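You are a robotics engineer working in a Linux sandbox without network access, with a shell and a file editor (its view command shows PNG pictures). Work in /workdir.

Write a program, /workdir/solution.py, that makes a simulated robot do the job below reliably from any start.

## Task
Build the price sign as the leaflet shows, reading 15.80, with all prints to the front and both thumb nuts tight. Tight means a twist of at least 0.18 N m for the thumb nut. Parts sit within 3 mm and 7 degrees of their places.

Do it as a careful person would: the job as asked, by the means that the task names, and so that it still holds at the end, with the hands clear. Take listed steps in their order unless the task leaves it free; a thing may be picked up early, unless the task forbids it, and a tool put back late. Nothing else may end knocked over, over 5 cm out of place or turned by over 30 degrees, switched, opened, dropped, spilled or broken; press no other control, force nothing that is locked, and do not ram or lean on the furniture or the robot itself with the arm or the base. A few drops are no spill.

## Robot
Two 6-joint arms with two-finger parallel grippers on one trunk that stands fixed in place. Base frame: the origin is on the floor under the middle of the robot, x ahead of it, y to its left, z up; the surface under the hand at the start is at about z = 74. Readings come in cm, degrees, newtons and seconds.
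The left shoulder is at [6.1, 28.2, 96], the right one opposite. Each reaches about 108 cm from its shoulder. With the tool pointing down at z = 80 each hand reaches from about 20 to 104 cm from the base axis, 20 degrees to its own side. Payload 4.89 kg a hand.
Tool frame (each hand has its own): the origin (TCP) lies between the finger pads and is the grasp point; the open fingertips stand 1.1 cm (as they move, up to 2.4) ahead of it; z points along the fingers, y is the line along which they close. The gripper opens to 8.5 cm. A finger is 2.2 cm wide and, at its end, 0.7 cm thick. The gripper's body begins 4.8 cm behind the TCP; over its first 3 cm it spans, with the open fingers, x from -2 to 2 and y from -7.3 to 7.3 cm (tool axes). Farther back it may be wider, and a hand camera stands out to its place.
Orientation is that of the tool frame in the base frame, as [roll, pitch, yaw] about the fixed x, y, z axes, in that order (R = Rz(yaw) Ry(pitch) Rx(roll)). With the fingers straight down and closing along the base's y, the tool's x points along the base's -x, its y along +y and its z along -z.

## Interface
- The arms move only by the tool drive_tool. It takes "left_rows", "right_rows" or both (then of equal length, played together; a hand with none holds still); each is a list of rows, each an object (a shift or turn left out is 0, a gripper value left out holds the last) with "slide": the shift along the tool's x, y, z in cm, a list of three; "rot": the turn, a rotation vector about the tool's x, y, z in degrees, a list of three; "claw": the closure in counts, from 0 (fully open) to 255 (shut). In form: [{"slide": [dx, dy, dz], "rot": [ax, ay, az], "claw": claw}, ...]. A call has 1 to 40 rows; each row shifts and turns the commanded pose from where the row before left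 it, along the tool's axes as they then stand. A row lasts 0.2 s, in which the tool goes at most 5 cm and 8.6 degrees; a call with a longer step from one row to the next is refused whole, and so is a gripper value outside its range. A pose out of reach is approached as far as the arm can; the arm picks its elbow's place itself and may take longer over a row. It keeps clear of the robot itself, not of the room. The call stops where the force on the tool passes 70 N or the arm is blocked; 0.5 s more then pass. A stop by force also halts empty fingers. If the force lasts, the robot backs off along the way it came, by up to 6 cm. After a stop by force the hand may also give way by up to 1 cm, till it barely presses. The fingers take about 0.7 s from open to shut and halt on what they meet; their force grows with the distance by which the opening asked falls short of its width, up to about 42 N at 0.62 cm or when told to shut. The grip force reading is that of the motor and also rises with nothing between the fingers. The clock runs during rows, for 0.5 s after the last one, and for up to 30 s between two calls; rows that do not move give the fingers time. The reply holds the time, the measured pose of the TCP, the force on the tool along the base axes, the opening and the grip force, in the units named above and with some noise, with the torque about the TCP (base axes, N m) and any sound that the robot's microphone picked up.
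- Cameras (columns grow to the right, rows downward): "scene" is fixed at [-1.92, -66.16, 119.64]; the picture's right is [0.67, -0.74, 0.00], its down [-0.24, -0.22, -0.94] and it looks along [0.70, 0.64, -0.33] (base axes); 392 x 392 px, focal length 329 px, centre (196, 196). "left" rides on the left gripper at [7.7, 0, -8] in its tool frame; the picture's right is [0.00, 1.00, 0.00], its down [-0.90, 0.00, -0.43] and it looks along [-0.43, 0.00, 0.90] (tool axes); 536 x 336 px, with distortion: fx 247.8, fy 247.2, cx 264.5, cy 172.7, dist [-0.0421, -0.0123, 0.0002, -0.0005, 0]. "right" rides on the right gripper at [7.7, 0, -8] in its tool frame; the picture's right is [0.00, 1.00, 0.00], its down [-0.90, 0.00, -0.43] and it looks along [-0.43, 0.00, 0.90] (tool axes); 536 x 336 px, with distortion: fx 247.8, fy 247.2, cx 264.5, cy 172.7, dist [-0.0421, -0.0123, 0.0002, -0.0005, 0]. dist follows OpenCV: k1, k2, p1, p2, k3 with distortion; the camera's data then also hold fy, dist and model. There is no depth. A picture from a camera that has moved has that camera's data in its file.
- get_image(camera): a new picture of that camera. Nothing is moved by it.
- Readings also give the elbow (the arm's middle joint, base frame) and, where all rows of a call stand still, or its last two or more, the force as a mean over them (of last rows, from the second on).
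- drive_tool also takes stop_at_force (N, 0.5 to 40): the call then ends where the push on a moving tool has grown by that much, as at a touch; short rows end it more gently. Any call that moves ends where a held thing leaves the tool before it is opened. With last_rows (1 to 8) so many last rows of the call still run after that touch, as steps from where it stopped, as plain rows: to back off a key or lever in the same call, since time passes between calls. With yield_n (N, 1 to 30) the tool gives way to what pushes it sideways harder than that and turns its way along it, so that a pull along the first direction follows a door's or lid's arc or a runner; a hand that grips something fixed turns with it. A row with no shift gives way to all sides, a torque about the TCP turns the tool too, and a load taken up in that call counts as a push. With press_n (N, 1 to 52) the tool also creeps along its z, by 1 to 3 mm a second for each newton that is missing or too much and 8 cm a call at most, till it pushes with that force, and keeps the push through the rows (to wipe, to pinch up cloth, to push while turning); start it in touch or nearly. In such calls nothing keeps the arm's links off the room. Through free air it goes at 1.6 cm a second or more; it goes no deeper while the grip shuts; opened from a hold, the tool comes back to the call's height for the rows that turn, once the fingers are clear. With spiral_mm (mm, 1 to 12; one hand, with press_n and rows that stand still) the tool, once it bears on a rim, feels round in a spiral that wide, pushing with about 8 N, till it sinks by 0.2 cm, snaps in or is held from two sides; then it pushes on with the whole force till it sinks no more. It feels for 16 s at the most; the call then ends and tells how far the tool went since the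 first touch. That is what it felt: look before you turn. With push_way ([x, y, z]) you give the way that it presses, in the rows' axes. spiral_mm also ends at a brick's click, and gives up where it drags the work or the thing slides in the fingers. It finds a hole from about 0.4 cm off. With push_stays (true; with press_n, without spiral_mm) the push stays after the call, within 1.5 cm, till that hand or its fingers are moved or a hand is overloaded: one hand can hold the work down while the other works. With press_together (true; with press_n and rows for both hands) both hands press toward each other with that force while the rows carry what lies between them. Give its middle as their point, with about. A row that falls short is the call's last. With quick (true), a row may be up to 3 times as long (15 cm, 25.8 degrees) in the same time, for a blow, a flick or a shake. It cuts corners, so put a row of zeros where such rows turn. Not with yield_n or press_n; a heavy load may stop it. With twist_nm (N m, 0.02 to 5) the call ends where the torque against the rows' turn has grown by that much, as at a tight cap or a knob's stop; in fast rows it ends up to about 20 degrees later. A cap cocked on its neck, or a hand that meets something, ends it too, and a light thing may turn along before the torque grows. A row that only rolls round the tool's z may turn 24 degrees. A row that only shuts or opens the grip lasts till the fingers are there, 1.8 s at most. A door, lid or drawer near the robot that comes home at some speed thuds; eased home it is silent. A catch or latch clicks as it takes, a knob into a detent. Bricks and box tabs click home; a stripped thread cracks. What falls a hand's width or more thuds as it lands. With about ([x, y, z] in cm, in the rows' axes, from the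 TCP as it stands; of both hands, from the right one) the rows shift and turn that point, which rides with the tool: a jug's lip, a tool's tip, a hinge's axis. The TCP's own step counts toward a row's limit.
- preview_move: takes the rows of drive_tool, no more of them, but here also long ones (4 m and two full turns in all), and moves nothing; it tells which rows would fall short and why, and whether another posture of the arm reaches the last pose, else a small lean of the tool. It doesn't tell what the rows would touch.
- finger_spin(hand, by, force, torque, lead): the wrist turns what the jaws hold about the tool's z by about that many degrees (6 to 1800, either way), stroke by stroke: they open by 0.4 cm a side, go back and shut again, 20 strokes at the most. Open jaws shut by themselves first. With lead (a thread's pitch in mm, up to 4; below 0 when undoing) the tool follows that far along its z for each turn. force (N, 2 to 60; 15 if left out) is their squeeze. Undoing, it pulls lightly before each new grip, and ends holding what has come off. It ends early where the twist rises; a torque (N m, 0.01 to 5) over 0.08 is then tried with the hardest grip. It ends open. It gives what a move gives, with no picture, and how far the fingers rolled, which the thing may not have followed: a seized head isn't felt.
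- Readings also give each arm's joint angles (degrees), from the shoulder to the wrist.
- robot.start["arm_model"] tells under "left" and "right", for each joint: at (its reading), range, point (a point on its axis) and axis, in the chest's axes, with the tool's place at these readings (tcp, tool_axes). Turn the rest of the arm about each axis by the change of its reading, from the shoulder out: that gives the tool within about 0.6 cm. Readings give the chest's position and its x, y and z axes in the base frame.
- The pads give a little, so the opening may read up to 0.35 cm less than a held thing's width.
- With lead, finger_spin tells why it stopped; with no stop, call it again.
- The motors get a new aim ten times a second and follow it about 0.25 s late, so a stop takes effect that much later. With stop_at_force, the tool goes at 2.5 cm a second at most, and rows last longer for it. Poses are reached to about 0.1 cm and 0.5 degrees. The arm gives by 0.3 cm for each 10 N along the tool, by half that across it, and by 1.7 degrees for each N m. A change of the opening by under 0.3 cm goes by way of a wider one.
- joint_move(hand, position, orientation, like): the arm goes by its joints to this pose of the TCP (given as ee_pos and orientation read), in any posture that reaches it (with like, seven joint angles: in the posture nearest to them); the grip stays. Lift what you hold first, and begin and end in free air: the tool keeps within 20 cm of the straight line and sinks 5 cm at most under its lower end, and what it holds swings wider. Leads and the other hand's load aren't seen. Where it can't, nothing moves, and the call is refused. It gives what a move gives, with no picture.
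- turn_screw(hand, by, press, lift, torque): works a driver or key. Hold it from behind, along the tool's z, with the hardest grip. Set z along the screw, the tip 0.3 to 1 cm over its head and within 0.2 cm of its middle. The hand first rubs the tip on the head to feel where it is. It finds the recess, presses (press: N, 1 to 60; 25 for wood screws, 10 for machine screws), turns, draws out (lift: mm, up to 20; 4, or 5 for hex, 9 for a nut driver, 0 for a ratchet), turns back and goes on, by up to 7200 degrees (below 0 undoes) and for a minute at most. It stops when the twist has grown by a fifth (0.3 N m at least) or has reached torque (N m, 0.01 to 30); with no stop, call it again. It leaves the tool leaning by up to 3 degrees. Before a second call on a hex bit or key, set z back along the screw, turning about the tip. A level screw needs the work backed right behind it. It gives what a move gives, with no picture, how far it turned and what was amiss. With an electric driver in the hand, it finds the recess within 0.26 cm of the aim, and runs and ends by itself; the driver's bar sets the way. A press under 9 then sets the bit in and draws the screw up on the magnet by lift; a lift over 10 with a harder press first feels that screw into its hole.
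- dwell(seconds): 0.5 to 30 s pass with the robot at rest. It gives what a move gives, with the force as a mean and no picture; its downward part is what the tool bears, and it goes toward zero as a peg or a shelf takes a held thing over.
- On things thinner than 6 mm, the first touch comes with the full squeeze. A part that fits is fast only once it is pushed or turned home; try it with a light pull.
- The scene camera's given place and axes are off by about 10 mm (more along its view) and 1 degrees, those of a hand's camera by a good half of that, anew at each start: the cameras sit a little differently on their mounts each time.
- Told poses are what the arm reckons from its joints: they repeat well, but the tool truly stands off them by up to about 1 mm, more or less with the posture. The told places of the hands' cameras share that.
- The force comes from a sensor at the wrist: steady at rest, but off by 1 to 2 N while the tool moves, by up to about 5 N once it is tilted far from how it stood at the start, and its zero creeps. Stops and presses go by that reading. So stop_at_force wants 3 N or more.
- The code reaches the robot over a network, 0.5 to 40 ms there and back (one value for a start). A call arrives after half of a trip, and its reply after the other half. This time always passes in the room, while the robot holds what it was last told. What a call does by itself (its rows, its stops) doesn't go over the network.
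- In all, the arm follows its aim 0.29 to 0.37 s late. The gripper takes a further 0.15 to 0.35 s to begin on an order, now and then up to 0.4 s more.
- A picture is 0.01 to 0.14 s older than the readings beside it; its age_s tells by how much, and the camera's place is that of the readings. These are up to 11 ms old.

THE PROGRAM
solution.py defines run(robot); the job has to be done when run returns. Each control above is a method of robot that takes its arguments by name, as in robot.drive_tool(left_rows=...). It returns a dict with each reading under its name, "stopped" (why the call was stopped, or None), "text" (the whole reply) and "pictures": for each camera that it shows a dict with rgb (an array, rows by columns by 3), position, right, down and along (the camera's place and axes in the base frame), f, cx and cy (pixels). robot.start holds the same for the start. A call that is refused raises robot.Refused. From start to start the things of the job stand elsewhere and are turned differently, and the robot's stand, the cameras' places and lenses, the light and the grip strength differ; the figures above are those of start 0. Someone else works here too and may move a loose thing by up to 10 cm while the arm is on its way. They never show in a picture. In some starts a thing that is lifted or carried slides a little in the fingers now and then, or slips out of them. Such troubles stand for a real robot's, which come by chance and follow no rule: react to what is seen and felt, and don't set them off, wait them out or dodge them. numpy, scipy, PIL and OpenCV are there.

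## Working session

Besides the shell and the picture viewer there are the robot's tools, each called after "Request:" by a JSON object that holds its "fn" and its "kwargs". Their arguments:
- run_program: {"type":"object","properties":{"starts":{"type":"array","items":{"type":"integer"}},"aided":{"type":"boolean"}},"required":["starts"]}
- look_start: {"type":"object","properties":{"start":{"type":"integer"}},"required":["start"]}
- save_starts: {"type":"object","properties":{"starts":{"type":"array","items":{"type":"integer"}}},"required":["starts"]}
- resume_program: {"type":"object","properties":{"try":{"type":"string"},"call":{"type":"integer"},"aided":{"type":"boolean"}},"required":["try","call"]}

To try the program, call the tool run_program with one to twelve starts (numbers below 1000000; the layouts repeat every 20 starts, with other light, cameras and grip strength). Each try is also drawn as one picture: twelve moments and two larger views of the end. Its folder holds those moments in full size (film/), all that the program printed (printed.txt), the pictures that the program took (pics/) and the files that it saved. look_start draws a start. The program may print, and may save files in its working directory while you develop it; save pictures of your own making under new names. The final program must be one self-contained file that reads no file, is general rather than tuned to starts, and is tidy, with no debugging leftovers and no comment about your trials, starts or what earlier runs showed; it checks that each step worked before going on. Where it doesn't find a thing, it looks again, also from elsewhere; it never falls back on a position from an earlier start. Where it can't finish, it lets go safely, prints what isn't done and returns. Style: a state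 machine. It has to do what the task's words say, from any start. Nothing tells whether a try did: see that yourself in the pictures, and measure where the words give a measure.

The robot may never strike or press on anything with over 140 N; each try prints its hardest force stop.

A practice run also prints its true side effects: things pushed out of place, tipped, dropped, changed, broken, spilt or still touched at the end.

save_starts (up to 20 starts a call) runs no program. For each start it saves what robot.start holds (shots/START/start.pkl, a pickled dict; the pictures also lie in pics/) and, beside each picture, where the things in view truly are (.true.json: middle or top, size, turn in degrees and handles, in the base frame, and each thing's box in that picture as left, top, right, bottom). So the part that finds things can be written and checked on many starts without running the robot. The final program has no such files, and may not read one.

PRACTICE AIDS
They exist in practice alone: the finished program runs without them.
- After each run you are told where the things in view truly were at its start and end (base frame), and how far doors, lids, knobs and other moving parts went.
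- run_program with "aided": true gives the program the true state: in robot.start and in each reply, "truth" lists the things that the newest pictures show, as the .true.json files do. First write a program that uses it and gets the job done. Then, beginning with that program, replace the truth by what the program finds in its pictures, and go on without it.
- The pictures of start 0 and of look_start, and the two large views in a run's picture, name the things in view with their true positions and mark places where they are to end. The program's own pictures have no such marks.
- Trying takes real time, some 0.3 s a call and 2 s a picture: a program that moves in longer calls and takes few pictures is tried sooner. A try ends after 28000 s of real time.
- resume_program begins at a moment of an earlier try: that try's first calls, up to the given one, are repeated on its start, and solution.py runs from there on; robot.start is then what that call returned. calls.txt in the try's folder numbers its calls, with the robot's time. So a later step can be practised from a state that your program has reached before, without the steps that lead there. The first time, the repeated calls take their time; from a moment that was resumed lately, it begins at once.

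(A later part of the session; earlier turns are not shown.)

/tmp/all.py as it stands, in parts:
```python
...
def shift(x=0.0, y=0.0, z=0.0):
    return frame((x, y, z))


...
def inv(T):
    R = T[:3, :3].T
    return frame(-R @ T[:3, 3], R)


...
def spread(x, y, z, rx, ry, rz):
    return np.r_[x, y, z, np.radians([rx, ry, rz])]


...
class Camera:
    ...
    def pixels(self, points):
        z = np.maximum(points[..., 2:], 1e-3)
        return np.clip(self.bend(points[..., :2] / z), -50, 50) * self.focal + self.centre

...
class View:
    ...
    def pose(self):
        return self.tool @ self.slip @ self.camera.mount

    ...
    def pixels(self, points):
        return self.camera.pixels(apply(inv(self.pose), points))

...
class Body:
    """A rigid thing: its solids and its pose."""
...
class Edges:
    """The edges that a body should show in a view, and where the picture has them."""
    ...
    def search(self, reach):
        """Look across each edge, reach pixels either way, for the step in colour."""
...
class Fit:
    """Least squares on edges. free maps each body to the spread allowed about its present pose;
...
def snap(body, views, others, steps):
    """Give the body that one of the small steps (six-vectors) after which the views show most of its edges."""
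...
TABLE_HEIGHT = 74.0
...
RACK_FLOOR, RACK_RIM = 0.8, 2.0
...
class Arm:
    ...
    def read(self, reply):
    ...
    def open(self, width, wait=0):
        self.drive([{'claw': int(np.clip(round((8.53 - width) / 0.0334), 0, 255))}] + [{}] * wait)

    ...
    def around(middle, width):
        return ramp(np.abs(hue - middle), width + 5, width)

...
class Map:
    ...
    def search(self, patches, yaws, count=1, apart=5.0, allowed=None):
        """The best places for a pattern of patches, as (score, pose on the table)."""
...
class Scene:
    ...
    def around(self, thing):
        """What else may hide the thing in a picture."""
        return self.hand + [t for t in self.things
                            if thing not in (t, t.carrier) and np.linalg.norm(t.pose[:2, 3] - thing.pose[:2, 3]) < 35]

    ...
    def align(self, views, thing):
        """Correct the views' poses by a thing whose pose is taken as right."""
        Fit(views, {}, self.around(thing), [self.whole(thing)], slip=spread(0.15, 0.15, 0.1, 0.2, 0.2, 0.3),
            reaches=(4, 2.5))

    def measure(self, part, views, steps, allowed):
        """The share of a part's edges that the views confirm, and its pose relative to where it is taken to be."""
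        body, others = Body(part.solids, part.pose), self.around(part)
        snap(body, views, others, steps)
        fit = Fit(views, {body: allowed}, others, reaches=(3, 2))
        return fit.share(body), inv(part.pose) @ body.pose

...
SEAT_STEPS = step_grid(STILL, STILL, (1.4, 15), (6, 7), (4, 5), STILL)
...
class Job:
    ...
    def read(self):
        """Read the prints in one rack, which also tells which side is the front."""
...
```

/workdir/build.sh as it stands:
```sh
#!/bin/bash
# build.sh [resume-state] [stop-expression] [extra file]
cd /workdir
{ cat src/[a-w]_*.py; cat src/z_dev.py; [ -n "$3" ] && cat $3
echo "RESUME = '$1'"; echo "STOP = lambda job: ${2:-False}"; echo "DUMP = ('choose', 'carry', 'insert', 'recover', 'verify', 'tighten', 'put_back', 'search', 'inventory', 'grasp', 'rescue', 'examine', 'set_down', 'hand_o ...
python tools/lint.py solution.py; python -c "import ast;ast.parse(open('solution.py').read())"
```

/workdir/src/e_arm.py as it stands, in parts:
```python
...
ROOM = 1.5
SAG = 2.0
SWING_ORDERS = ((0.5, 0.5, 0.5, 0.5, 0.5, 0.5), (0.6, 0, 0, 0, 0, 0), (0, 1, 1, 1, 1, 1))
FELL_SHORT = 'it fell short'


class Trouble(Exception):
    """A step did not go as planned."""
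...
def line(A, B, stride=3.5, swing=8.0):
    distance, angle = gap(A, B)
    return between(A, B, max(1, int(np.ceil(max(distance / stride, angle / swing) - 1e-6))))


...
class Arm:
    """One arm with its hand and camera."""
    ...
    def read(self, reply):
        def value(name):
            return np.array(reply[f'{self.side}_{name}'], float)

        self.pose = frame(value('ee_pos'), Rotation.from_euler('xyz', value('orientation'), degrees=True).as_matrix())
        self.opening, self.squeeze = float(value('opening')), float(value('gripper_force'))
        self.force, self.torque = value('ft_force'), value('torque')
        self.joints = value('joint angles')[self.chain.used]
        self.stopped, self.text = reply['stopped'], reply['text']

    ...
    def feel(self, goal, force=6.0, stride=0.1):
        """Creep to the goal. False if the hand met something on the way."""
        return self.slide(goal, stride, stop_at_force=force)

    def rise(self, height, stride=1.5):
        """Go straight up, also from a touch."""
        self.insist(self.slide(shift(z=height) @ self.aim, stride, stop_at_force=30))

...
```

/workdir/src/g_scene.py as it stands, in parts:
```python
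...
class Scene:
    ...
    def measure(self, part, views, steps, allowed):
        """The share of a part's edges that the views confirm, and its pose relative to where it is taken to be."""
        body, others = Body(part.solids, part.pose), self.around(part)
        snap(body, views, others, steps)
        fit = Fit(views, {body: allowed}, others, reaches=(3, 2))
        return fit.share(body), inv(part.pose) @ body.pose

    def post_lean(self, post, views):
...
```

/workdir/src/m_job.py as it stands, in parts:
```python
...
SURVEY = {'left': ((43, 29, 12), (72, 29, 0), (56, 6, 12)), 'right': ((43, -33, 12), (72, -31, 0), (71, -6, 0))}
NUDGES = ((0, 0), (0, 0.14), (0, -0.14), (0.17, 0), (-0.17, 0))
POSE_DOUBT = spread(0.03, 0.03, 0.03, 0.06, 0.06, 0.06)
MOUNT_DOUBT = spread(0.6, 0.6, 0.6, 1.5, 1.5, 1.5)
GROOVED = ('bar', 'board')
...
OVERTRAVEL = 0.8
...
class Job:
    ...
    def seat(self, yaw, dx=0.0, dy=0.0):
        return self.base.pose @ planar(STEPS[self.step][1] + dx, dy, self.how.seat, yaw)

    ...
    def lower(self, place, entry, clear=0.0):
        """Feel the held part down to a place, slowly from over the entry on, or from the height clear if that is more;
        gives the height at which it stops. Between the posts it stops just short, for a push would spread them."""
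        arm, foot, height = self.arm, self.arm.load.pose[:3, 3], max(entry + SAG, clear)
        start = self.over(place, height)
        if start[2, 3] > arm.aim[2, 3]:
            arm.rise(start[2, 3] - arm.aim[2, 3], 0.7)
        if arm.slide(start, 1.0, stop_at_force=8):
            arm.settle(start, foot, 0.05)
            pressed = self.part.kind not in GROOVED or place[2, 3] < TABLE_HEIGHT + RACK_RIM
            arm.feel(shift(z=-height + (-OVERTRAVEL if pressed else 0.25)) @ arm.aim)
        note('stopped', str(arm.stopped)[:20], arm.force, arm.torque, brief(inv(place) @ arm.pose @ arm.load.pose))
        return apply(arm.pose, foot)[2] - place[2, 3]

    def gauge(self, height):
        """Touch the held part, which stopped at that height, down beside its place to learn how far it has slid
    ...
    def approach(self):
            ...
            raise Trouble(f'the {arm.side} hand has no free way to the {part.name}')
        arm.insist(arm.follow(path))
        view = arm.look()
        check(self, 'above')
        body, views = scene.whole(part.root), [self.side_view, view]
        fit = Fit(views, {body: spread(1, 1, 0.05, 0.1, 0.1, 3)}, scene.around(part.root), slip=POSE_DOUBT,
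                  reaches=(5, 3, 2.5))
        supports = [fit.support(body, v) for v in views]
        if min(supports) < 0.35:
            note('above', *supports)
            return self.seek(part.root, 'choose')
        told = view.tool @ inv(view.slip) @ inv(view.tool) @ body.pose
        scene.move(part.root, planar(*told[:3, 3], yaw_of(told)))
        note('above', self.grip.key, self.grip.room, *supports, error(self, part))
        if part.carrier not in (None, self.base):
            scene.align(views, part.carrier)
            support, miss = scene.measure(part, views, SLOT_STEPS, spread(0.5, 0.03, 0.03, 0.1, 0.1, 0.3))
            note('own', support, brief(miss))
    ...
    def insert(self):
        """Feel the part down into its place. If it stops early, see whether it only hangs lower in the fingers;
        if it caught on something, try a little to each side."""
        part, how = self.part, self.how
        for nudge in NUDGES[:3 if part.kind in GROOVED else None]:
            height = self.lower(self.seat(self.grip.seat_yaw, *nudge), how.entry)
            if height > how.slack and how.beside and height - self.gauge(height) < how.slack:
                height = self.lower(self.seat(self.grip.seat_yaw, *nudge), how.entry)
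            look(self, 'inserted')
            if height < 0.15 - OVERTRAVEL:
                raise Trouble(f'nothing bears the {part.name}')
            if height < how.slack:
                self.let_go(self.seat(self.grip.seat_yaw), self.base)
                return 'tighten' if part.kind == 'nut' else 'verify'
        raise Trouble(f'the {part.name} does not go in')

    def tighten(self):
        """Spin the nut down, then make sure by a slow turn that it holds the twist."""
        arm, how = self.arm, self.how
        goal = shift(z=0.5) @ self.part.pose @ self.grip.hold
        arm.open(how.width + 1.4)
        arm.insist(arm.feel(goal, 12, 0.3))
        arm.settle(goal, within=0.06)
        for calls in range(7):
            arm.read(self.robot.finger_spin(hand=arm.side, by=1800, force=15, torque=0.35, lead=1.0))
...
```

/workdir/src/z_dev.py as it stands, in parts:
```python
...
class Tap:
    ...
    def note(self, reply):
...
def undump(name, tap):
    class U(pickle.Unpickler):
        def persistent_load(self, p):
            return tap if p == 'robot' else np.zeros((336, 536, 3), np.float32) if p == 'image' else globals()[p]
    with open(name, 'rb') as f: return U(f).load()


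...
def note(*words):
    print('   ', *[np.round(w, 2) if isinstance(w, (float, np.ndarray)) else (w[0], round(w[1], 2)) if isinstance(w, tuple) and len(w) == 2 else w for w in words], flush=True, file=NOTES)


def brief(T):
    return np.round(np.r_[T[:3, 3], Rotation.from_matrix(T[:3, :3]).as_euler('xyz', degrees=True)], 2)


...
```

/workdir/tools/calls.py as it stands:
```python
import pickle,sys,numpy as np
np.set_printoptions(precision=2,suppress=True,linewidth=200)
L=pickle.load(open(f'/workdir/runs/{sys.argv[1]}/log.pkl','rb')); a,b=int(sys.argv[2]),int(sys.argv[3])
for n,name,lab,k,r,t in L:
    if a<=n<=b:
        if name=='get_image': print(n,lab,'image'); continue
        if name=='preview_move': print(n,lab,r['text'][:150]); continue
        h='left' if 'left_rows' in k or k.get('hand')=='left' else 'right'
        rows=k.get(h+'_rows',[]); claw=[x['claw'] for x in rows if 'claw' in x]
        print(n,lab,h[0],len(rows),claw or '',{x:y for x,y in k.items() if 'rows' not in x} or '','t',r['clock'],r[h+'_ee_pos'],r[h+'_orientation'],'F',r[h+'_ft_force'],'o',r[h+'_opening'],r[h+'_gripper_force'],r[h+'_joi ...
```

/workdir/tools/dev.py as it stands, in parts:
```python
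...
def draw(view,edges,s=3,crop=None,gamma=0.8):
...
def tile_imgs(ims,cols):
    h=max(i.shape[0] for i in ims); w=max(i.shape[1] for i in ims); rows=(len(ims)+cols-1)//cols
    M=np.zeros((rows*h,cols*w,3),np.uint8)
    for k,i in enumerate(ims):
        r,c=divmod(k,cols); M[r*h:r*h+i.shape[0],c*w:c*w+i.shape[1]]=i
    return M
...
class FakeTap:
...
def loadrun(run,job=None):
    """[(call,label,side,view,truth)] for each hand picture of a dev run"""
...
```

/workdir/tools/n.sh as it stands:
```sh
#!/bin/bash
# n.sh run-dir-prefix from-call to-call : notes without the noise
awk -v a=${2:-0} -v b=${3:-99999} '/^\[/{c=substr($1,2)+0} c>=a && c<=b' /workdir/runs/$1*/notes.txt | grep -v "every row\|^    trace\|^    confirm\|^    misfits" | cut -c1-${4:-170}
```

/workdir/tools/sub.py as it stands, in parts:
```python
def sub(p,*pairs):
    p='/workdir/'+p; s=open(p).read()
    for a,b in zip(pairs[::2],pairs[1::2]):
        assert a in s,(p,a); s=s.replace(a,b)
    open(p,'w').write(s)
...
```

```bash
cd /workdir && python tools/calls.py 028_start140 374 384; cat tools/dev.py | head -70; cat src/h_stray.py
```

```text
374 find rail image
375 approach rail l 1 [112]  t 602.9 [81.71, 4.8, 87.16] [179.8, 0.1, -177.6] F [-0.5, 1.2, -0.3] o 4.79 0.1  
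376 approach rail every row is in reach
377 approach rail l 18   t 607.3 [80.15, 5.51, 84.29] [179.9, -0.1, 92.4] F [-0.2, 0.6, 0.5] o 4.79 0.0  
378 approach rail image
379 grasp rail l 1 [142]  t 608.7 [80.15, 5.5, 84.3] [179.9, -0.1, 92.4] F [0.2, 0.5, 0.4] o 3.81 0.0  
380 grasp rail l 6  {'stop_at_force': 8} t 611.8 [80.17, 5.56, 78.34] [179.9, -0.1, 92.4] F [0.0, 1.4, 0.0] o 3.81 0.1  
381 grasp rail l 5  {'stop_at_force': 8} t 613.7 [80.28, 5.61, 77.45] [179.2, 0.0, 92.4] F [-0.4, 0.3, 0.6] o 3.81 0.1  stopped in row 5 (left hand): the force on the tool changed by as much as w
382 withdraw rail l 1 [123]  t 615.0 [80.14, 5.64, 77.38] [179.6, -0.3, 92.4] F [0.0, 0.1, -0.5] o 4.4 0.0  
383 withdraw rail l 6  {'stop_at_force': 30} t 618.9 [80.29, 5.59, 85.39] [179.6, -0.3, 92.4] F [0.7, 0.5, 0.3] o 4.4 0.2  
384 find rail every row is in reach
import pickle,sys,glob,os,time
import numpy as np,cv2
np.set_printoptions(precision=3,suppress=True,linewidth=200)
open('/tmp/all.py','w').write(''.join(open(f).read() for f in sorted(glob.glob('/workdir/src/[a-w]_*.py')))); exec(compile(open('/tmp/all.py').read(),'/tmp/all.py','exec'))
_a=np.radians(25.45)
NOM=frame((7.7,0,-8),np.array([[0,1,0],[-np.cos(_a),0,-np.sin(_a)],[-np.sin(_a),0,np.cos(_a)]]).T)
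def campose(p):
    return frame(p['position'],Rotation.from_matrix(np.column_stack([p['right'],p['down'],p['along']])).as_matrix())
def toolpose(r,h): return frame(r[h+'_ee_pos'],Rotation.from_euler('xyz',r[h+'_orientation'],degrees=True).as_matrix())
def crude_fingers(o):
    return [box('unknown',(-1.6,1.8),(s*(o/2-0.4),s*(o/2+1.9)),(-4,2.9-1.2*(o/8.5)**2)) for s in(-1,1)]+[box('unknown',(-2.2,2.2),(s*(o/2-0.4),s*7.6),(-8,-0.6-1.2*(o/8.5)**2)) for s in(-1,1)]
def load(run,src='cam',fingers=None):
    L=pickle.load(open(f'/workdir/runs/{run}/log.pkl','rb')); cams={};V={}
    for name,h,r,p in L:
        if h=='scene': continue
        cams.setdefault(h,Camera(p,NOM.copy()))
        T=campose(p)@inv(NOM) if src=='cam' or h+'_ee_pos' not in r else toolpose(r,h)
        V[name]=View(cams[h],p['rgb'],T,(fingers or crude_fingers)(r.get(h+'_opening',8.5))); V[name].reading=r; V[name].hand=h
    return cams,V
def draw(view,edges,s=3,crop=None,gamma=0.8):
    im=cv2.resize((255*(view.rgb[...,::-1]/255)**gamma).astype(np.uint8),None,fx=s,fy=s,interpolation=cv2.INTER_CUBIC)
    for e in edges:
        if e.view is not view or not len(e.points): continue
        at,_=e.project(); m=e.misses()
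        for p,mm,st in zip(at,m,e.strength):
            c=(0,255,0) if abs(mm)<0.4 and st>.15 else (255,255,0) if abs(mm)<0.8 and st>.15 else (255,0,255) if st>.15 else (255,0,0)
            cv2.circle(im,tuple(np.round(((p+0.5)*s-0.5)*8).astype(int)),8,c,-1,cv2.LINE_AA,3)
    if crop is not None: x0,y0,x1,y1=crop; im=im[y0*s:y1*s,x0*s:x1*s]
    return im
def rectify(view,T,xs,ys,res=40):
    x=np.arange(xs[0],xs[1],1/res);y=np.arange(ys[1],ys[0],-1/res)
    P=np.stack([*np.meshgrid(x,y),np.zeros((len(y),len(x)))],-1)
    return view.sample(view.pixels(apply(T,P)))
def tile_imgs(ims,cols):
    h=max(i.shape[0] for i in ims); w=max(i.shape[1] for i in ims); rows=(len(ims)+cols-1)//cols
    M=np.zeros((rows*h,cols*w,3),np.uint8)
    for k,i in enumerate(ims):
        r,c=divmod(k,cols); M[r*h:r*h+i.shape[0],c*w:c*w+i.shape[1]]=i
    return M
def geofit(edges,make,p0,free,sig=None):
    """refine named geometry params together with nothing else (poses fixed)"""
    from scipy.optimize import least_squares
    S0=make(p0); loc=[]
    for e in edges:
        l=np.zeros_like(e.points)
        for k in np.unique(e.owner): m=e.owner==k; l[m]=apply(inv(S0[k].pose),e.points[m])/S0[k].half
        loc.append(l)
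    def setp(x):
        p={**p0,**dict(zip(free,x))}; S=make(p)
        for e,l in zip(edges,loc):
            for k in np.unique(e.owner): m=e.owner==k; e.points[m]=apply(S[k].pose,l[m]*S[k].half)
        return p
    x0=np.array([p0[k] for k in free])
    def res(x):
        setp(x); return np.concatenate([e.misses()*np.sqrt(e.strength) for e in edges if len(e.points)]+[(x-x0)*3])
    r=least_squares(res,x0,loss='cauchy',f_scale=0.4,diff_step=1e-4,max_nfev=15)
    return setp(r.x)
def bundle(F,makers,p0,free,sig=0.3,lens=None,iters=4):
    """joint refinement of the Fit's unknowns and geometry params. makers: {body: fn(p)->solids}"""
    edges=[e for e in F.edges if len(e.points)]
    loc={}
    for e in edges:
        if e.body in makers:
            S0=e.body.solids; l=np.zeros_like(e.points)
            for k in np.unique(e.owner): m=e.owner==k; l[m]=apply(inv(S0[k].pose),e.points[m])/S0[k].half
            loc[id(e)]=l
    def setp(p):
        for b,mk in makers.items(): b.solids=mk(p)
        for e in edges:
            if id(e) in loc:


# ---------------------------------------------------------------- a part that has fallen

TINT_OF = {'black': 'dark', 'hole': 'dark', 'white': 'cool', 'teal': 'cool', 'mirror': 'steel'}
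PRINTED = ('tile', 'star', 'board')
LEAST_MERIT = 0.58
ROUGH_CLIMB = ((24, 2.0), (12, 1.0), (6, 0.4))
FINE_CLIMB = ((100, 1.2), (50, 0.6), (20, 0.3), (8, 0.15))


def skin(solids, count):
    """About count spots on the surface of a part: their places, their areas as vectors along the normals,
    and their materials. A print counts as what it is printed on."""
    low, high = bounds(solids)
    size, plain, spots = high - low, [], []
    for s in solids:
        plain.append((np.eye(4), Solid(MATERIALS[plain[-1][1].material], s.pose, s.half, s.is_round)
                      if s.material == UNKNOWN else s))
    cell = np.sqrt(2 * (size @ np.roll(size, 1)) / count)
    for k, side in product(range(3), (-1, 1)):
        counts = np.where(np.arange(3) == k, 1, np.maximum(2, np.round(size / cell))).astype(int)
        grid = np.meshgrid(*(a + (np.arange(n) + 0.5) / n * d for a, d, n in zip(low, size, counts)))
        eye = (low + high) / 2 + 500 * side * np.eye(3)[k]
        rays = np.stack(grid, -1).reshape(-1, 3) - eye
        depth, material, normal = cast(eye, rays, plain)
        hit = np.isfinite(depth)
        normal[normal[:, k] * side < 0.1] = side * np.eye(3)[k]
        area = np.prod(size / counts) / size[k] / np.abs(normal[hit]).sum(1, keepdims=True)
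        spots.append((eye + rays[hit] * depth[hit, None], normal[hit] * area, material[hit]))
    return (np.concatenate(column) for column in zip(*spots))


class Silhouette:
    """Where several views show a part's colours that no known thing accounts for, and the poses that explain it."""

    def __init__(self, part, views, scene):
        self.part, self.views, self.scene = part, views, scene
        self.points, self.areas, self.materials = skin(part.solids, 260)
        low, high = bounds(part.solids)
        self.middle, self.half = frame((low + high) / 2), (high - low) / 2
        names = [TINT_OF.get(MATERIALS[m], MATERIALS[m]) for m in self.materials]
        names, self.layer = np.unique(names, return_inverse=True)
        self.pictures = [self.picture(view, names) for view in views]
        self.supports = Obstacles(pieces(scene.things), TABLE_HEIGHT)
        self.dice = np.random.default_rng(0)

    def picture(self, view, names):
        """The view without distortion: for each tint, 1 where it is unexplained and -1 where it is lacking;
        and the depth of the known things."""
        camera, scene = view.camera, self.scene
        grid = np.stack(np.meshgrid(*map(np.arange, camera.size)), -1)
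        rays = np.dstack([(grid - camera.centre) / camera.focal, np.ones(grid.shape[:2])])
        placed = [(t.pose, s) for t in scene.things for s in t.solids if s.material != UNKNOWN or t.kind == 'board']
        table = box('table', (scene.front_edge + 1, scene.back_edge - 3), (-75, scene.left_edge - 1),
                    (70, TABLE_HEIGHT - 0.3))
        placed += [(np.eye(4), table)] + [(view.tool, s) for s in view.masks]
        depth, material, _ = cast(view.pose[:3, 3], rays[::2, ::2].reshape(-1, 3) @ view.pose[:3, :3].T, placed)
        depth, material = (a.reshape(rays[::2, ::2].shape[:2]).repeat(2, 0).repeat(2, 1) for a in (depth, material))
        shown, layers = tints(view.sample(camera.pixels(rays), cv2.GaussianBlur(view.rgb, (0, 0), 0.7))), []
        gaps = np.ones((9, 9) if self.part.kind in PRINTED else (3, 3))
        for name in names:
            tint = cv2.morphologyEx(shown[name], cv2.MORPH_CLOSE, gaps)
            explained = (tints(PALETTE)[name] > 0.3)[material] | np.isin(material, (FIGURES, UNKNOWN)) | np.isinf(depth)
            explained = cv2.dilate(explained.astype(np.uint8), np.ones((7, 7)))
            layers.append(cv2.GaussianBlur(tint * (2 - explained) - 1, (0, 0), 1.0))
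        return np.pad(layers, ((0, 0), (1, 1), (1, 1))), np.pad(depth, 1, constant_values=np.inf)

    def weigh(self, poses):
        """For each pose, the picture area that agrees with it less that which doesn't, and the area in all."""
        poses = poses.astype(np.float32)
        points = poses[:, :3, :3] @ self.points.T.astype(np.float32) + poses[:, :3, 3:]
        areas = poses[:, :3, :3] @ self.areas.T.astype(np.float32)
        sizes = np.linalg.norm(self.areas, axis=1).astype(np.float32)
        telling = (self.materials != MIRROR) | (areas[:, 2] > 0.5 * sizes)
        lowest = points[:, 2].min(1) - TABLE_HEIGHT
        astray = np.maximum(np.maximum(-0.1 - lowest, lowest - 21), 0)
        score, total = np.zeros(len(poses)), np.full(len(poses), 1e-6)
        for view, (layers, depth) in zip(self.views, self.pictures):
            T, camera = view.pose.astype(np.float32), view.camera
            rays = points - T[:3, 3:]
            x, y, z = np.moveaxis(T[:3, :3].T @ rays, 1, 0)
            z = np.maximum(z, 14)
            area = np.maximum(-(areas * rays).sum(1), 0) / z ** 3 * float(camera.focal.prod())
            u, v = (np.clip(w / z * float(f) + float(c + 1.5), 0, n + 1).astype(int)
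                    for w, f, c, n in zip((x, y), camera.focal, camera.centre, camera.size))
            agreement = np.where(depth[v, u] < z - 0.3, -0.1, layers[self.layer, v, u] * telling)
            score += (area * agreement).sum(1)
            total += (area * telling).sum(1)
        return score - 0.3 * astray * total, total

    def climb(self, poses, stages):
        """Improve the poses by random steps; each stage gives how many to keep and the size (cm) of the steps."""
        middle, half = self.middle, self.half
        levers = np.r_[1, 1, 1, np.hypot(np.roll(half, 1), np.roll(half, 2)) / 1.5]
        for keep, size in stages:
            poses = poses[np.argsort(-self.weigh(poses)[0])[:keep]]
            keep = len(poses)
            for _ in range(8):
                steps = self.dice.normal(size=(keep * 16, 6)) * self.dice.random((keep * 16, 6)) * size / levers
                steps[::16] = 0
                tries = poses.repeat(16, 0) @ middle @ step_frames(steps) @ inv(middle)
                poses = tries[self.weigh(tries)[0].reshape(keep, 16).argmax(1) + 16 * np.arange(keep)]
        return poses[np.argsort(-self.weigh(poses)[0])]

    def turned(self, count):
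        """Poses at the origin that are turned every way, half of them square to the table."""
        turns = Rotation.from_euler('z', self.dice.uniform(0, 7, (count, 1))) * \
            Rotation.create_group('O')[self.dice.integers(0, 24, count)]
        steps = np.c_[np.zeros((count, 3)), turns.as_rotvec()]
        steps[::2, 3:] = Rotation.from_quat(self.dice.normal(size=(count, 4))).as_rotvec()[::2]
        return step_frames(steps)

    def guesses(self, count):
        """Poses on or a little over the table, each of which lays a spot of the part on an unexplained pixel."""
        guesses = [np.empty((0, 4, 4))]
        for view, (layers, _) in zip(self.views, self.pictures):
            pixels = np.argwhere(layers.max(0) > 0.2)[:, ::-1] - 1
            if len(pixels):
                poses, camera, eye = self.turned(count), view.camera, view.pose[:3, 3]
                rays = np.c_[(self.dice.choice(pixels, count) - camera.centre) / camera.focal, np.ones(count)]
                rays = rays @ view.pose[:3, :3].T
                upward = poses[:, 2, :3] @ self.areas.T / np.linalg.norm(self.areas, axis=1)
                telling = upward > np.where(self.materials == MIRROR, 0.5, -0.1)
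                chosen = self.points[(self.dice.random(telling.shape) * telling).argmax(1)]
                spots = np.einsum('nij,nj->ni', poses[:, :3, :3], chosen)
                heights = spots[:, 2] - (poses[:, 2, :3] @ self.points.T).min(1) + 8 * self.dice.random(count) ** 3
                depths = (TABLE_HEIGHT + heights - eye[2]) / np.minimum(rays[:, 2], -0.1)
                poses[:, :3, 3] = eye + rays * depths[:, None] - spots
                guesses.append(poses)
        return np.concatenate(guesses)

    def candidates(self, near):
        """The spots where the part may be and their merits, the likeliest first."""
        poses, matches = self.guesses(8000), []
        for _ in range(16):
            if len(poses):
                middles = (poses @ self.middle)[:, :2, 3]
                seed = middles[np.linalg.norm(middles - near[:2], axis=1).argmin()]
                local = np.linalg.norm(middles - seed, axis=1) < 8 + self.half.max()
                pose = self.climb(poses[local][:2000], ROUGH_CLIMB)[:1]
                matches.append((np.divide(*self.weigh(pose))[0], pose))
                poses = poses[~local]
        results = [self.polish(pose) for _, pose in sorted(matches, key=lambda match: -match[0])[:6]]
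        return [((pose @ self.middle)[:3, 3], merit) for pose, merit in sorted(results, key=lambda r: -r[1])]

    def trace(self, spot):
        """The pose of the part, which lies about the spot, and its merit."""
        around = step_frames(np.c_[spot + self.dice.normal(size=(2000, 3)), np.zeros((2000, 3))])
        poses = np.concatenate([around @ self.turned(2000) @ inv(self.middle), self.guesses(2000)])
        near = np.linalg.norm((poses @ self.middle)[:, :3, 3] - spot, axis=1) < 6
        expected = [self.part.pose] if np.linalg.norm(self.part.middle - spot) < 6 else []
        return self.polish([*self.climb(poses[near], FINE_CLIMB)[:4], *expected])

    def best_fit(self, starts):
        """Fit the part to the edges from each pose; gives the best result and its merit (up to 1)."""
        middle, results = self.middle, []
        solids = [s.moved(inv(middle)) for s in self.part.solids]
        for start in starts:
            body = Body(solids, start @ middle)
            fit = Fit(self.views, {body: spread(0.6, 0.6, 0.6, 8, 8, 8)}, self.scene.things, reaches=(5, 3, 2))
            results.append((body.pose @ inv(middle), fit.share(body)))
        poses, shares = map(np.array, zip(*results))
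        scores, totals = self.weigh(poses)
        afloat = self.supports.clearances(poses, np.c_[self.points, np.zeros(len(self.points))])
        shares -= 0.3 * ramp(afloat, 0.5, 1.5)
        note('trace', shares, scores / totals.max())
        best = np.argmax(shares + 1.5 * scores / totals.max())
        return poses[best], (2 * shares[best] + scores[best] / totals[best]) / 3

    def polish(self, poses):
        """The best pose, and its merit, that the edges give from these: as they are, squared and flipped."""
        pose, _ = self.best_fit([*poses, *(squared(pose, self.points) for pose in poses)])
        body = self.part.solids[0].pose
        for axis in 'xy':
            pose, merit = self.best_fit([pose, squared(pose, self.points), pose @ body @ turn(axis, 180) @ inv(body)])
        rest = squared(pose, self.points)
        on_table = abs(apply(rest, self.points)[:, 2].min() - TABLE_HEIGHT) < 0.01
        moved = np.linalg.norm(apply(rest, self.points) - apply(pose, self.points), axis=1).max()
        return rest if on_table and moved < 0.3 else pose, merit


def squared(pose, points):
    """The pose turned about its top till one of its axes is vertical, and set on the table if that is near."""
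    k = np.abs(pose[2, :3]).argmax()
    axis, world = pose[:3, k] * np.sign(pose[2, k]), apply(pose, points)
    top = frame(world[world @ axis > np.quantile(world @ axis, 0.8) - 0.01].mean(0))
    pose = top @ frame(rot=Rotation.align_vectors([(0, 0, 1)], [axis])[0].as_matrix()) @ inv(top) @ pose
    height = apply(pose, points)[:, 2].min() - TABLE_HEIGHT
    return shift(z=-height * (height < 1.0)) @ pose


def print_on(view, part, margin=0.0):
    """The hues on the part's front."""
    width, y = (np.ptp(bounds(part.solids), axis=0)[:2] / 2).round(1)
    xs, zs = (both(3.6), (4.2, 6.4)) if part.kind == 'star' else (both(2 * width - 0.5), (1.8, 6.6))
    rgb = face(view, part, np.add(xs, (-margin, margin + 0.01)), np.add(zs, (-margin, margin + 0.01)), -y)
    return cv2.GaussianBlur(rgb / (rgb.sum(2, keepdims=True) + 20), (0, 0), 1.2)


def orient(part, views):
    """Of the poses in which a printed part looks the same but for its print, give it the one that shows the print
    as it was read. False if none does, as when it lies on its face."""
    pose, centre, matches = part.pose, shift(z=part.height / 2), []
    for spin, flip in product((0, 180), (0,) if part.kind == 'star' else (0, 180)):
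        part.pose = pose @ centre @ turn('z', spin) @ turn('y', flip) @ inv(centre)
        eyes = [apply(inv(part.pose @ centre), view.pose[:3, 3]) for view in views]
        seen = [print_on(view, part, 0.2) for view, eye in zip(views, eyes) if -eye[1] > 0.25 * np.linalg.norm(eye)]
        scores = [cv2.matchTemplate(hues, part.print, cv2.TM_CCOEFF_NORMED).max() for hues in seen
                  if hues[3:-3, 3:-3].std((0, 1)).sum() > 0.35 * part.print.std((0, 1)).sum()]
        matches.append((max(scores, default=0.0), part.pose))
    note('orient', np.array([m[0] for m in matches]))
    score, best = max(matches, key=lambda match: match[0])
    part.pose = best if score > 0.5 else pose
    return score > 0.5
```

```bash
cd /workdir && sed -n 70,140p tools/dev.py | grep -n "def \|class " ; cat > tools/t45.py <<'E'
# replay of verify: t45.py kind runs...
__name__='x'; exec(open('/workdir/tools/dev.py').read())
NOTES=open('/dev/null','w')
np.set_printoptions(precision=2,suppress=True,linewidth=200)
kind=sys.argv[1]; ims=[]
for run in [os.path.basename(r) for a in sys.argv[2:] for r in sorted(glob.glob(f'/workdir/runs/{a}*'))]:
  for f in sorted(glob.glob(f'/workdir/runs/{run}/state_verify_*'),key=lambda f:int(f.split('_')[-1][:-4])):
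    job=undump(f,FakeTap()); n=int(f.split('_')[-1][:-4]); part=job.part
    if part.kind!=kind: continue
    V=[v for v in loadrun(run,job) if n<v.call<=n+5][:2]
    job.scene.align(V,job.base)
    share,miss=job.scene.measure(part,V,SEAT_STEPS,spread(0.15, 0.1, 0.5, 2, 1.5, 1))
    body=Body(part.solids,part.pose); F=Fit(V,{body:spread(0.15, 0.1, 0.5, 2, 1.5, 1)},job.scene.around(part),reaches=(3,2))
    print(run[-3:],n,round(share,2),brief(miss),'| plain',round(F.share(body),2),brief(inv(part.pose)@body.pose), brief(V[-1].slip))
    if abs(miss[2,3])>0.22:
        E0=[Edges(v,Body(part.solids,part.pose),job.scene.around(part)) for v in V]
        for e in E0: e.search(3)
        for v in V:
            c=v.pixels(part.middle).astype(int); ims.append(draw(v,E0,3,(max(0,c[0]-65),max(0,c[1]-75),c[0]+65,c[1]+125)))
if ims: cv2.imwrite('/workdir/v/a.png',tile_imgs(ims[:8],4))
E
python tools/t45.py post 028_
```

```text
25:def mad(F): return round(float(np.median(np.abs(np.concatenate([e.misses()[e.strength>.3] for e in F.edges if len(e.points)])))),3)
26:def show(p): return {k:round(float(v),3) for k,v in p.items()}
27:def mnt(c): return np.r_[c.mount[:3,3],np.degrees(frame_step(inv(NOM)@c.mount)[3:])]
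29:def setmount(cams,M=M12):
31:def gridimg(im,xs,ys,res,gain=1.0,gamma=0.8,label=''):
36:def rect(v,T,xs,ys,res,**k): return gridimg(rectify(v,T,xs,ys,res),xs,ys,res,**k)
39:class FakeTap:
41:def state(run,pat='last'):
43:def loadrun(run,job=None):
58:def start_truth(s):
66:def survey_views(run):
140 269 0.69 [-0.05  0.03  0.07  0.15  0.19  0.09] | plain 0.7 [-0.03  0.03  0.06  0.12  0.12 -0.05] [-0.09  0.03  0.09  0.12  0.17  0.06]
140 303 0.63 [ 0.02 -0.01 -0.   -0.04 -0.09  0.11] | plain 0.63 [ 0.02 -0.01 -0.   -0.04 -0.09  0.11] [-0.09  0.07  0.06 -0.07  0.43 -0.06]
141 268 0.66 [-0.03  0.03  0.01  0.13  0.08 -0.23] | plain 0.66 [-0.03  0.03  0.01  0.13  0.08 -0.23] [-0.06 -0.07  0.04 -0.21  0.14 -0.06]
141 297 0.66 [-0.04  0.02 -0.02  0.08  0.16  0.31] | plain 0.66 [-0.04  0.02 -0.02  0.08  0.16  0.31] [-0.04 -0.    0.01 -0.04  0.19  0.15]
142 378 0.58 [-0.03  0.03 -0.36  0.08  0.14 -0.38] | plain 0.7 [-0.03  0.04  0.04  0.14  0.15 -0.18] [-0.11  0.03  0.03 -0.07  0.44  0.06]
142 414 0.82 [ 0.03  0.04  0.07  0.14 -0.18  0.19] | plain 0.82 [ 0.03  0.04  0.07  0.14 -0.18  0.19] [-0.27 -0.04 -0.01 -0.04  0.78  0.23]
142 446 0.8 [ 0.03 -0.01  0.04 -0.05 -0.11  0.03] | plain 0.8 [ 0.03 -0.01  0.04 -0.05 -0.11  0.03] [ 0.05 -0.02 -0.04 -0.35  0.19 -0.03]
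143 273 0.76 [-0.04 -0.01 -0.   -0.04  0.18 -0.25] | plain 0.78 [-0.06 -0.01  0.05 -0.03  0.26 -0.26] [-0.13  0.02  0.02  0.07  0.43  0.22]
143 300 0.88 [ 0.02  0.    0.08  0.   -0.11  0.09] | plain 0.88 [ 0.02  0.    0.08  0.   -0.11  0.09] [-0.13  0.01 -0.03  0.1   0.35 -0.06]
144 430 0.74 [-0.02 -0.03  0.14 -0.1   0.09  0.22] | plain 0.78 [-0.04 -0.03 -0.06 -0.13  0.15 -0.06] [-0.21  0.1  -0.05  0.3   0.56 -0.01]
144 459 0.77 [ 0.    0.02 -0.11  0.06 -0.04  0.42] | plain 0.77 [ 0.    0.02 -0.11  0.06 -0.04  0.42] [-0.11  0.09 -0.02  0.18  0.47  0.16]
145 537 0.68 [-0.01  0.03  0.02  0.11  0.03  0.31] | plain 0.68 [-0.01  0.03  0.02  0.11  0.03  0.31] [-0.05  0.    0.05  0.01  0.26  0.05]
145 565 0.68 [ 0.01 -0.04 -0.03 -0.14 -0.03 -0.22] | plain 0.69 [ 0.04 -0.05  0.06 -0.18 -0.23 -0.27] [-0.12 -0.02  0.1  -0.13  0.33  0.02]
146 266 0.71 [-0.    0.04  0.01  0.13  0.06 -0.36] | plain 0.71 [-0.01  0.04  0.    0.12  0.06 -0.36] [ 0.    0.07 -0.02  0.08  0.2   0.02]
146 297 0.54 [-0.08 -0.04 -0.37 -0.13  0.46 -0.18] | plain 0.64 [ 0.01 -0.05  0.09 -0.22 -0.29  0.37] [-0.05  0.03  0.   -0.    0.18 -0.02]
146 327 0.56 [ 0.01 -0.03 -0.15 -0.1  -0.3  -0.52] | plain 0.56 [ 0.01 -0.03 -0.15 -0.1  -0.3  -0.52] [-0.02 -0.07 -0.04  0.02  0.21 -0.02]
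147 271 0.65 [-0.01  0.03  0.02  0.14 -0.    0.04] | plain 0.65 [-0.01  0.03  0.02  0.14 -0.    0.04] [-0.08 -0.02 -0.06 -0.15  0.19  0.18]
147 300 0.68 [ 0.02  0.02  0.02  0.04 -0.12 -0.23] | plain 0.68 [ 0.02  0.02  0.02  0.04 -0.12 -0.23] [-0.01 -0.03 -0.03 -0.22  0.17  0.07]
148 273 0.54 [-0.07  0.01 -0.14  0.08  0.33  0.36] | plain 0.62 [-0.06  0.    0.05  0.01  0.26 -0.02] [-0.02  0.07  0.05 -0.03  0.14  0.02]
148 303 0.73 [ 0.08 -0.05  0.11 -0.22 -0.49 -0.38] | plain 0.73 [ 0.08 -0.05  0.11 -0.22 -0.49 -0.38] [-0.06  0.03  0.04 -0.14  0.19  0.  ]
149 266 0.63 [-0.04  0.03 -0.26  0.17  0.11  0.26] | plain 0.63 [-0.04  0.03 -0.08  0.16  0.12  0.25] [-0.16  0.08  0.04 -0.05  0.46  0.02]
149 300 0.85 [-0.02  0.02  0.03  0.09  0.06 -0.69] | plain 0.85 [-0.02  0.02  0.03  0.09  0.06 -0.69] [-0.14 -0.01  0.    0.06  0.4   0.2 ]
149 336 0.51 [-0.17 -0.    0.9  -0.01  1.89 -0.68] | plain 0.57 [-0.01 -0.04  0.05 -0.2   0.07 -0.82] [ 0.03 -0.07  0.02 -0.14  0.38  0.11]
149 380 0.64 [ 0.01 -0.03  0.04 -0.16 -0.08  0.37] | plain 0.64 [ 0.01 -0.03  0.04 -0.16 -0.08  0.37] [-0.03  0.13  0.06 -0.13  0.27 -0.01]
150 276 0.65 [ 0.06 -0.    0.01  0.03 -0.22 -0.58] | plain 0.65 [ 0.06 -0.    0.01  0.03 -0.22 -0.58] [-0.04  0.04  0.02  0.11  0.29  0.15]
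150 309 0.62 [-0.01 -0.   -0.   -0.    0.03 -0.18] | plain 0.62 [-0.01 -0.   -0.   -0.    0.03 -0.18] [-0.04  0.   -0.02  0.04  0.27  0.02]
151 266 0.7 [-0.04  0.03 -0.02  0.13  0.17 -0.44] | plain 0.69 [-0.02  0.03  0.02  0.13  0.02 -0.4 ] [-0.09 -0.04  0.06 -0.04  0.32  0.25]
151 295 0.66 [ 0.    0.01  0.06  0.05  0.02 -0.32] | plain 0.66 [ 0.    0.01  0.06  0.05  0.02 -0.32] [-0.07  0.01  0.04 -0.    0.4   0.17]
```

```bash
cd /workdir && python - <<'E'
exec(open('/workdir/tools/sub.py').read())
sub('src/g_scene.py', """        body, others = Body(part.solids, part.pose), self.around(part)
        snap(body, views, others, steps)
        fit = Fit(views, {body: allowed}, others, reaches=(3, 2))
        return fit.share(body), inv(part.pose) @ body.pose
""", """        bodies, others = [Body(part.solids, part.pose) for _ in range(2)], self.around(part)
        snap(bodies[1], views, others, steps)
        shares = [Fit(views, {body: allowed}, others, reaches=(3, 2)).share(body) for body in bodies]
        best = int(shares[1] > shares[0] + 0.02)
        return shares[best], inv(part.pose) @ bodies[best].pose
""")
sub('src/e_arm.py', """SAG = 2.0
""", """SAG = 2.0
SENSOR_LEVER = 0.14
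TOUCH_TORQUE = 0.12
""", """        self.force, self.torque = value('ft_force'), value('torque')
""", """        self.force = value('ft_force')
        self.torque = value('torque') + np.cross(SENSOR_LEVER * self.pose[:3, 2], self.force)
""", """    def rise(self, height, stride=1.5):
""", """    def probe(self, goal):
        \"\"\"Creep to the goal by short calls. A touch at one end of a long part turns it in the fingers with hardly
        any force, but shows in the torque at the wrist. False if the part met something.\"\"\"
        free = self.torque
        return all(self.feel(T) and abs((self.torque - free) @ self.pose[:3, 1]) < TOUCH_TORQUE
                   for T in line(self.aim, goal, 0.3))

    def rise(self, height, stride=1.5):
""")
sub('src/m_job.py', """NUDGES = ((0, 0), (0, 0.14), (0, -0.14), (0.17, 0), (-0.17, 0))
""", """NUDGES = ((0, 0.14), (0, -0.14), (0.17, 0), (-0.17, 0))
PROBED_TO = {'bar': 0.25, 'board': 0.25, 'rail': 1.6}
""", """            pressed = self.part.kind not in GROOVED or place[2, 3] < TABLE_HEIGHT + RACK_RIM
            arm.feel(shift(z=-height + (-OVERTRAVEL if pressed else 0.25)) @ arm.aim)
""", """            level, kind = shift(z=-height) @ arm.aim, self.part.kind
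            probed = kind in PROBED_TO and place[2, 3] > TABLE_HEIGHT + RACK_RIM
            if not probed or (arm.probe(shift(z=PROBED_TO[kind]) @ level) and kind not in GROOVED):
                arm.feel(shift(z=-OVERTRAVEL) @ level)
""", """        if it caught on something, try a little to each side.\"\"\"
        part, how = self.part, self.how
        for nudge in NUDGES[:3 if part.kind in GROOVED else None]:
            height = self.lower(self.seat(self.grip.seat_yaw, *nudge), how.entry)
            if height > how.slack and how.beside and height - self.gauge(height) < how.slack:
                height = self.lower(self.seat(self.grip.seat_yaw, *nudge), how.entry)
""", """        if one end caught on a post, move it away from that; else try a little to each side.\"\"\"
        part, how, arm = self.part, self.how, self.arm
        nudges, dx, dy, free = list(NUDGES), 0.0, 0.0, arm.torque
        for _ in range(7):
            place = self.seat(self.grip.seat_yaw, dx, dy)
            height = self.lower(place, how.entry)
            if height > how.slack and how.beside and height - self.gauge(height) < how.slack:
                height = self.lower(place, how.entry)
""", """                return 'tighten' if part.kind == 'nut' else 'verify'
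        raise Trouble(f'the {part.name} does not go in')
""", """                return 'tighten' if part.kind == 'nut' else 'verify'
            tipping = (arm.torque - free) @ self.base.pose[:3, 1]
            note('tipping', tipping)
            if part.kind in GROOVED and abs(tipping) > 0.7 * TOUCH_TORQUE:
                dx += 0.14 * np.sign(tipping)
            elif nudges:
                dx, dy = nudges.pop(0)
            else:
                break
        raise Trouble(f'the {part.name} does not go in')
""", """        if min(supports) < 0.35:
""", """        if (supports[1] if part.astray else min(supports)) < 0.35:
""")
E
./build.sh 028_start143/state_insert_322.pkl "job.step==11" >/dev/null; python tools/t45.py post 028_start142 028_start149 | cut -c1-60
```

```text
142 378 0.7 [-0.03  0.04  0.04  0.14  0.15 -0.18] | plain 0.
142 414 0.82 [ 0.03  0.04  0.07  0.14 -0.18  0.19] | plain 0
142 446 0.8 [ 0.03 -0.01  0.04 -0.05 -0.11  0.03] | plain 0.
149 266 0.63 [-0.04  0.03 -0.08  0.16  0.12  0.25] | plain 0
149 300 0.85 [-0.02  0.02  0.03  0.09  0.06 -0.69] | plain 0
149 336 0.57 [-0.01 -0.04  0.05 -0.2   0.07 -0.82] | plain 0
149 380 0.64 [ 0.01 -0.03  0.04 -0.16 -0.08  0.37] | plain 0
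```

Request:
{"fn": "resume_program", "kwargs": {"try": "028_start143", "call": 322, "aided": true}}

```text
start 143: the program ran to its end; ended at 690 s after 184 calls; force stops 0; side effects: none; picture: runs/030_start143/film.png
truly, at the start (base frame, cm): sign base middle [59.7, 0.3, 76.2], turned -91.0 degrees; number one tile middle [45.1, 28.6, 78.3], turned -91.0 degrees; number five tile middle [63.3, 24.3, 78.3], turned -85.0 degrees; decimal point tile middle [45.0, 22.0, 78.3], turned -91.0 degrees; number eight tile middle [61.7, 44.0, 78.3], turned -85.0 degrees; number zero tile middle [45.3, 35.2, 78.3], turned -91.0 degrees; unit tile middle [62.3, 37.5, 78.3], turned -85.0 degrees; grooved post middle [51.5, -34.4, 84.0], turned -102.0 degrees; grooved post middle [50.1, -41.3, 84.0], turned 78.0 degrees; middle bar middle [42.0, -15.7, 74.7], turned 43.0 degrees; name board middle [76.2, -34.2, 78.4], turned -101.0 degrees; top rail middle [76.4, 2.2, 75.3], turned 70.0 degrees; offer star middle [86.8, 24.9, 79.2], turned -105.0 degrees; thumb nut middle [58.8, -24.6, 74.8], turned -100.0 degrees; thumb nut middle [65.0, -22.8, 74.8], turned -45.0 degrees; number six tile middle [45.5, 41.8, 78.3], turned -91.0 degrees
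truly, at the end (base frame, cm): sign base middle [59.7, 0.3, 76.2], turned -91.0 degrees; number one tile middle [59.9, 10.2, 79.1], turned -91.0 degrees; number five tile middle [59.8, 6.1, 79.1], turned -92.0 degrees; decimal point tile middle [59.7, 2.9, 79.1], turned -91.0 degrees; number eight tile middle [59.7, -0.3, 79.1], turned -91.0 degrees; number zero tile middle [59.6, -4.4, 79.1], turned -91.0 degrees; unit tile middle [59.5, -8.9, 79.1], turned -91.0 degrees; grooved post middle [60.0, 13.6, 84.8], turned -91.0 degrees; grooved post middle [59.4, -13.0, 84.8], turned 89.0 degrees; middle bar middle [59.7, 0.3, 83.5], turned 89.0 degrees; name board middle [59.7, 0.4, 87.8], turned -91.0 degrees; top rail middle [59.7, 0.4, 92.9], turned 89.0 degrees; offer star middle [86.8, 24.9, 79.2], turned -105.0 degrees; thumb nut middle [58.8, -24.6, 74.8], turned -100.0 degrees; thumb nut middle [65.0, -22.8, 74.8], turned -45.0 degrees; number six tile middle [45.5, 41.8, 78.3], turned -91.0 degrees
Not done; still to be fitted: nut, nut, star
step 11 calls 506 pictures 18 real 138 own 3 clock 690.4
```

```bash
cd /workdir && tools/n.sh 030_start143 0 999 150
```

```text
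[322] 464s insert bar
    stopped None [0.9 1.  2.8] [-0.36  0.02  0.02] [ 0.03  0.04  8.51 -0.   -0.9  -0.06]
    tipping -0.36
    stopped None [1.  0.3 0.6] [ 0.15 -0.    0.04] [-0.    0.03 -0.   -0.    0.2  -0.06]
[395] 551s verify bar
    verify 0.95 [-0.08 -0.04 -0.03 -2.   -0.11  0.04] [-0.03  0.05] err -0.08 -0.04 0.00 yaw 0.1 tilt 0
[399] 554s choose 
[399] 554s find board
    found right 0.7 err -0.11 -0.00 0.00 yaw -0.2 tilt 0
[402] 560s approach board
    above ('right', 180, 0, 0) 3.68 0.7 0.75 err -0.11 -0.07 0.04 yaw -0.1 tilt 0
    own 0.86 [ 0.01 -0.    0.   -0.01  0.   -0.  ]
[406] 565s grasp board
    gripped 0.4 30.4 [ 1.8  0.  -0.1]
[413] 573s carry board
    base 1.0 err -0.03 -0.04 0.00 yaw 0.0 tilt 0
[416] 579s insert board
    stopped None [ 1.5  0.  -1. ] [ 0.01 -0.02  0.03] [-0.04 -0.05  0.14 -0.1  -0.1   0.01]
[461] 634s verify board
    verify 0.99 [ 0.    0.03  0.    0.36 -0.02  0.12] [0.02 0.11] err -0.13 -0.05 0.00 yaw 0.0 tilt 0
[465] 637s choose 
[465] 637s find rail
    found right 0.66 err 0.05 0.01 0.00 yaw -0.7 tilt 0
[468] 640s approach rail
    above ('right', 180, 0, 0) 1.32 0.66 0.93 err 0.05 -0.07 -0.03 yaw -0.5 tilt 0
[472] 645s grasp rail
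    gripped 2.4 33.8 [ 0.6  0.1 -0.5]
[481] 656s carry rail
    base 1.0 err 0.03 -0.03 0.00 yaw -0.1 tilt 0
[485] 662s insert rail
    stopped stopped in row 21 (r [1.4 0.2 0.4] [-0.03 -0.01  0.02] [-0.01  0.01 -0.    0.1  -0.1  -0.18]
[502] 687s verify rail
    verify 0.91 [-0.02 -0.02 -0.01 -0.66 -0.01  0.  ] [] err -0.07 -0.03 0.00 yaw -0.1 tilt 0
[506] 690s choose 
```

```bash
cd /workdir && python tools/calls.py 030_start143 340 392 | awk 'NR<14 || NR>46' | cut -c1-130
```

```text
340 insert bar r 3  {'stop_at_force': 6.0} t 484.4 [59.79, 0.22, 94.68] [179.8, -0.1, -91.2] F [1.1, 0.5, -1.5] o 1.8 33.7  
341 insert bar r 3  {'stop_at_force': 6.0} t 485.7 [59.77, 0.21, 94.4] [179.8, -0.1, -91.2] F [1.1, 0.1, -1.1] o 1.8 33.6  
342 insert bar r 3  {'stop_at_force': 6.0} t 486.9 [59.77, 0.2, 94.1] [179.8, -0.1, -91.2] F [1.1, 0.4, -1.6] o 1.8 33.8  
343 insert bar r 3  {'stop_at_force': 6.0} t 488.1 [59.78, 0.19, 93.89] [180.0, -0.9, -91.2] F [0.9, 1.0, 2.8] o 1.8 34.2  
344 insert bar image
345 insert bar r 7  {'stop_at_force': 30} t 490.6 [59.73, 0.19, 98.48] [-180.0, -0.1, -91.2] F [0.9, -0.3, -1.9] o 1.8 33.6  
346 insert bar r 1  {'stop_at_force': 8} t 491.4 [59.67, 0.32, 98.47] [-180.0, -0.1, -91.2] F [0.8, -0.3, -1.3] o 1.8 33.6  
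347 insert bar r 1   t 492.3 [59.76, 0.28, 98.54] [-180.0, -0.1, -91.2] F [0.3, 0.1, -1.0] o 1.8 33.7  
348 insert bar r 3  {'stop_at_force': 6.0} t 493.5 [59.78, 0.29, 98.25] [-180.0, -0.1, -91.2] F [1.7, 0.7, -1.2] o 1.8 33.6  
349 insert bar r 3  {'stop_at_force': 6.0} t 494.7 [59.78, 0.31, 97.92] [-180.0, -0.1, -91.2] F [1.4, 0.3, -0.8] o 1.8 33.6  
350 insert bar r 3  {'stop_at_force': 6.0} t 495.9 [59.78, 0.27, 97.68] [-180.0, -0.1, -91.2] F [1.3, 0.4, -1.0] o 1.8 34.0  
351 insert bar r 3  {'stop_at_force': 6.0} t 497.1 [59.77, 0.3, 97.3] [-180.0, -0.1, -91.2] F [1.3, 0.0, -0.6] o 1.8 33.5  
352 insert bar r 3  {'stop_at_force': 6.0} t 498.3 [59.75, 0.29, 97.07] [-180.0, -0.1, -91.2] F [0.4, -0.2, -1.3] o 1.8 34.0  
386 insert bar r 3  {'stop_at_force': 6.0} t 539.4 [59.75, 0.28, 86.87] [-180.0, -0.1, -91.2] F [1.5, 0.7, -0.7] o 1.8 34.0  
387 insert bar r 3  {'stop_at_force': 6.0} t 540.6 [59.77, 0.28, 86.55] [-180.0, -0.1, -91.2] F [1.1, -0.5, -0.4] o 1.8 33.4  
388 insert bar r 3  {'stop_at_force': 6.0} t 541.8 [59.75, 0.31, 86.23] [-180.0, -0.1, -91.2] F [1.3, -0.3, -0.9] o 1.8 34.2  
389 insert bar r 3  {'stop_at_force': 6.0} t 543.0 [59.74, 0.28, 85.95] [-180.0, -0.1, -91.2] F [1.8, -0.2, -1.0] o 1.8 33.5  
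390 insert bar r 3  {'stop_at_force': 6.0} t 544.2 [59.76, 0.28, 85.69] [-180.0, -0.1, -91.2] F [1.1, 0.4, -0.9] o 1.8 34.2  
391 insert bar r 3  {'stop_at_force': 6.0} t 545.5 [59.77, 0.31, 85.38] [180.0, 0.2, -91.2] F [1.0, 0.3, 0.6] o 1.8 33.3  
392 insert bar image
```

```bash
cd /workdir && cat > solution.py <<'E'
import numpy as np
def run(robot):
    def pose(r): return np.r_[r['right_ee_pos'], r['right_orientation']]
    p = pose(robot.drive_tool(right_rows=[{'slide': [0, 0, 1], 'rot': [0, 0, 2]}] * 2))
    for key, v, opt in [('slide', .04, {}), ('slide', .014, {}), ('slide', .004, {}), ('slide', .094, {}), ('slide', .094, {'stop_at_force': 6}),
                        ('rot', .14, {}), ('rot', .04, {}), ('rot', .014, {})]:
        q = pose(robot.drive_tool(right_rows=[{key: [0, 0, v]}] * 40, **opt))
        print(key, v, opt, round(v * 40, 3), np.round(q - p, 2)); p = q
    for k in range(20):
        q = pose(robot.drive_tool(right_rows=[{'slide': [0, 0, .094]}] * 3, stop_at_force=6))
    print('chunks', round(.094 * 60, 2), np.round(q - p, 2)); p = q
    for k in range(20):
        q = pose(robot.drive_tool(right_rows=[{'slide': [0, 0, .094]}] * 3))
    print('chunks plain', round(.094 * 60, 2), np.round(q - p, 2))
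E
```

```text
(no output)
```

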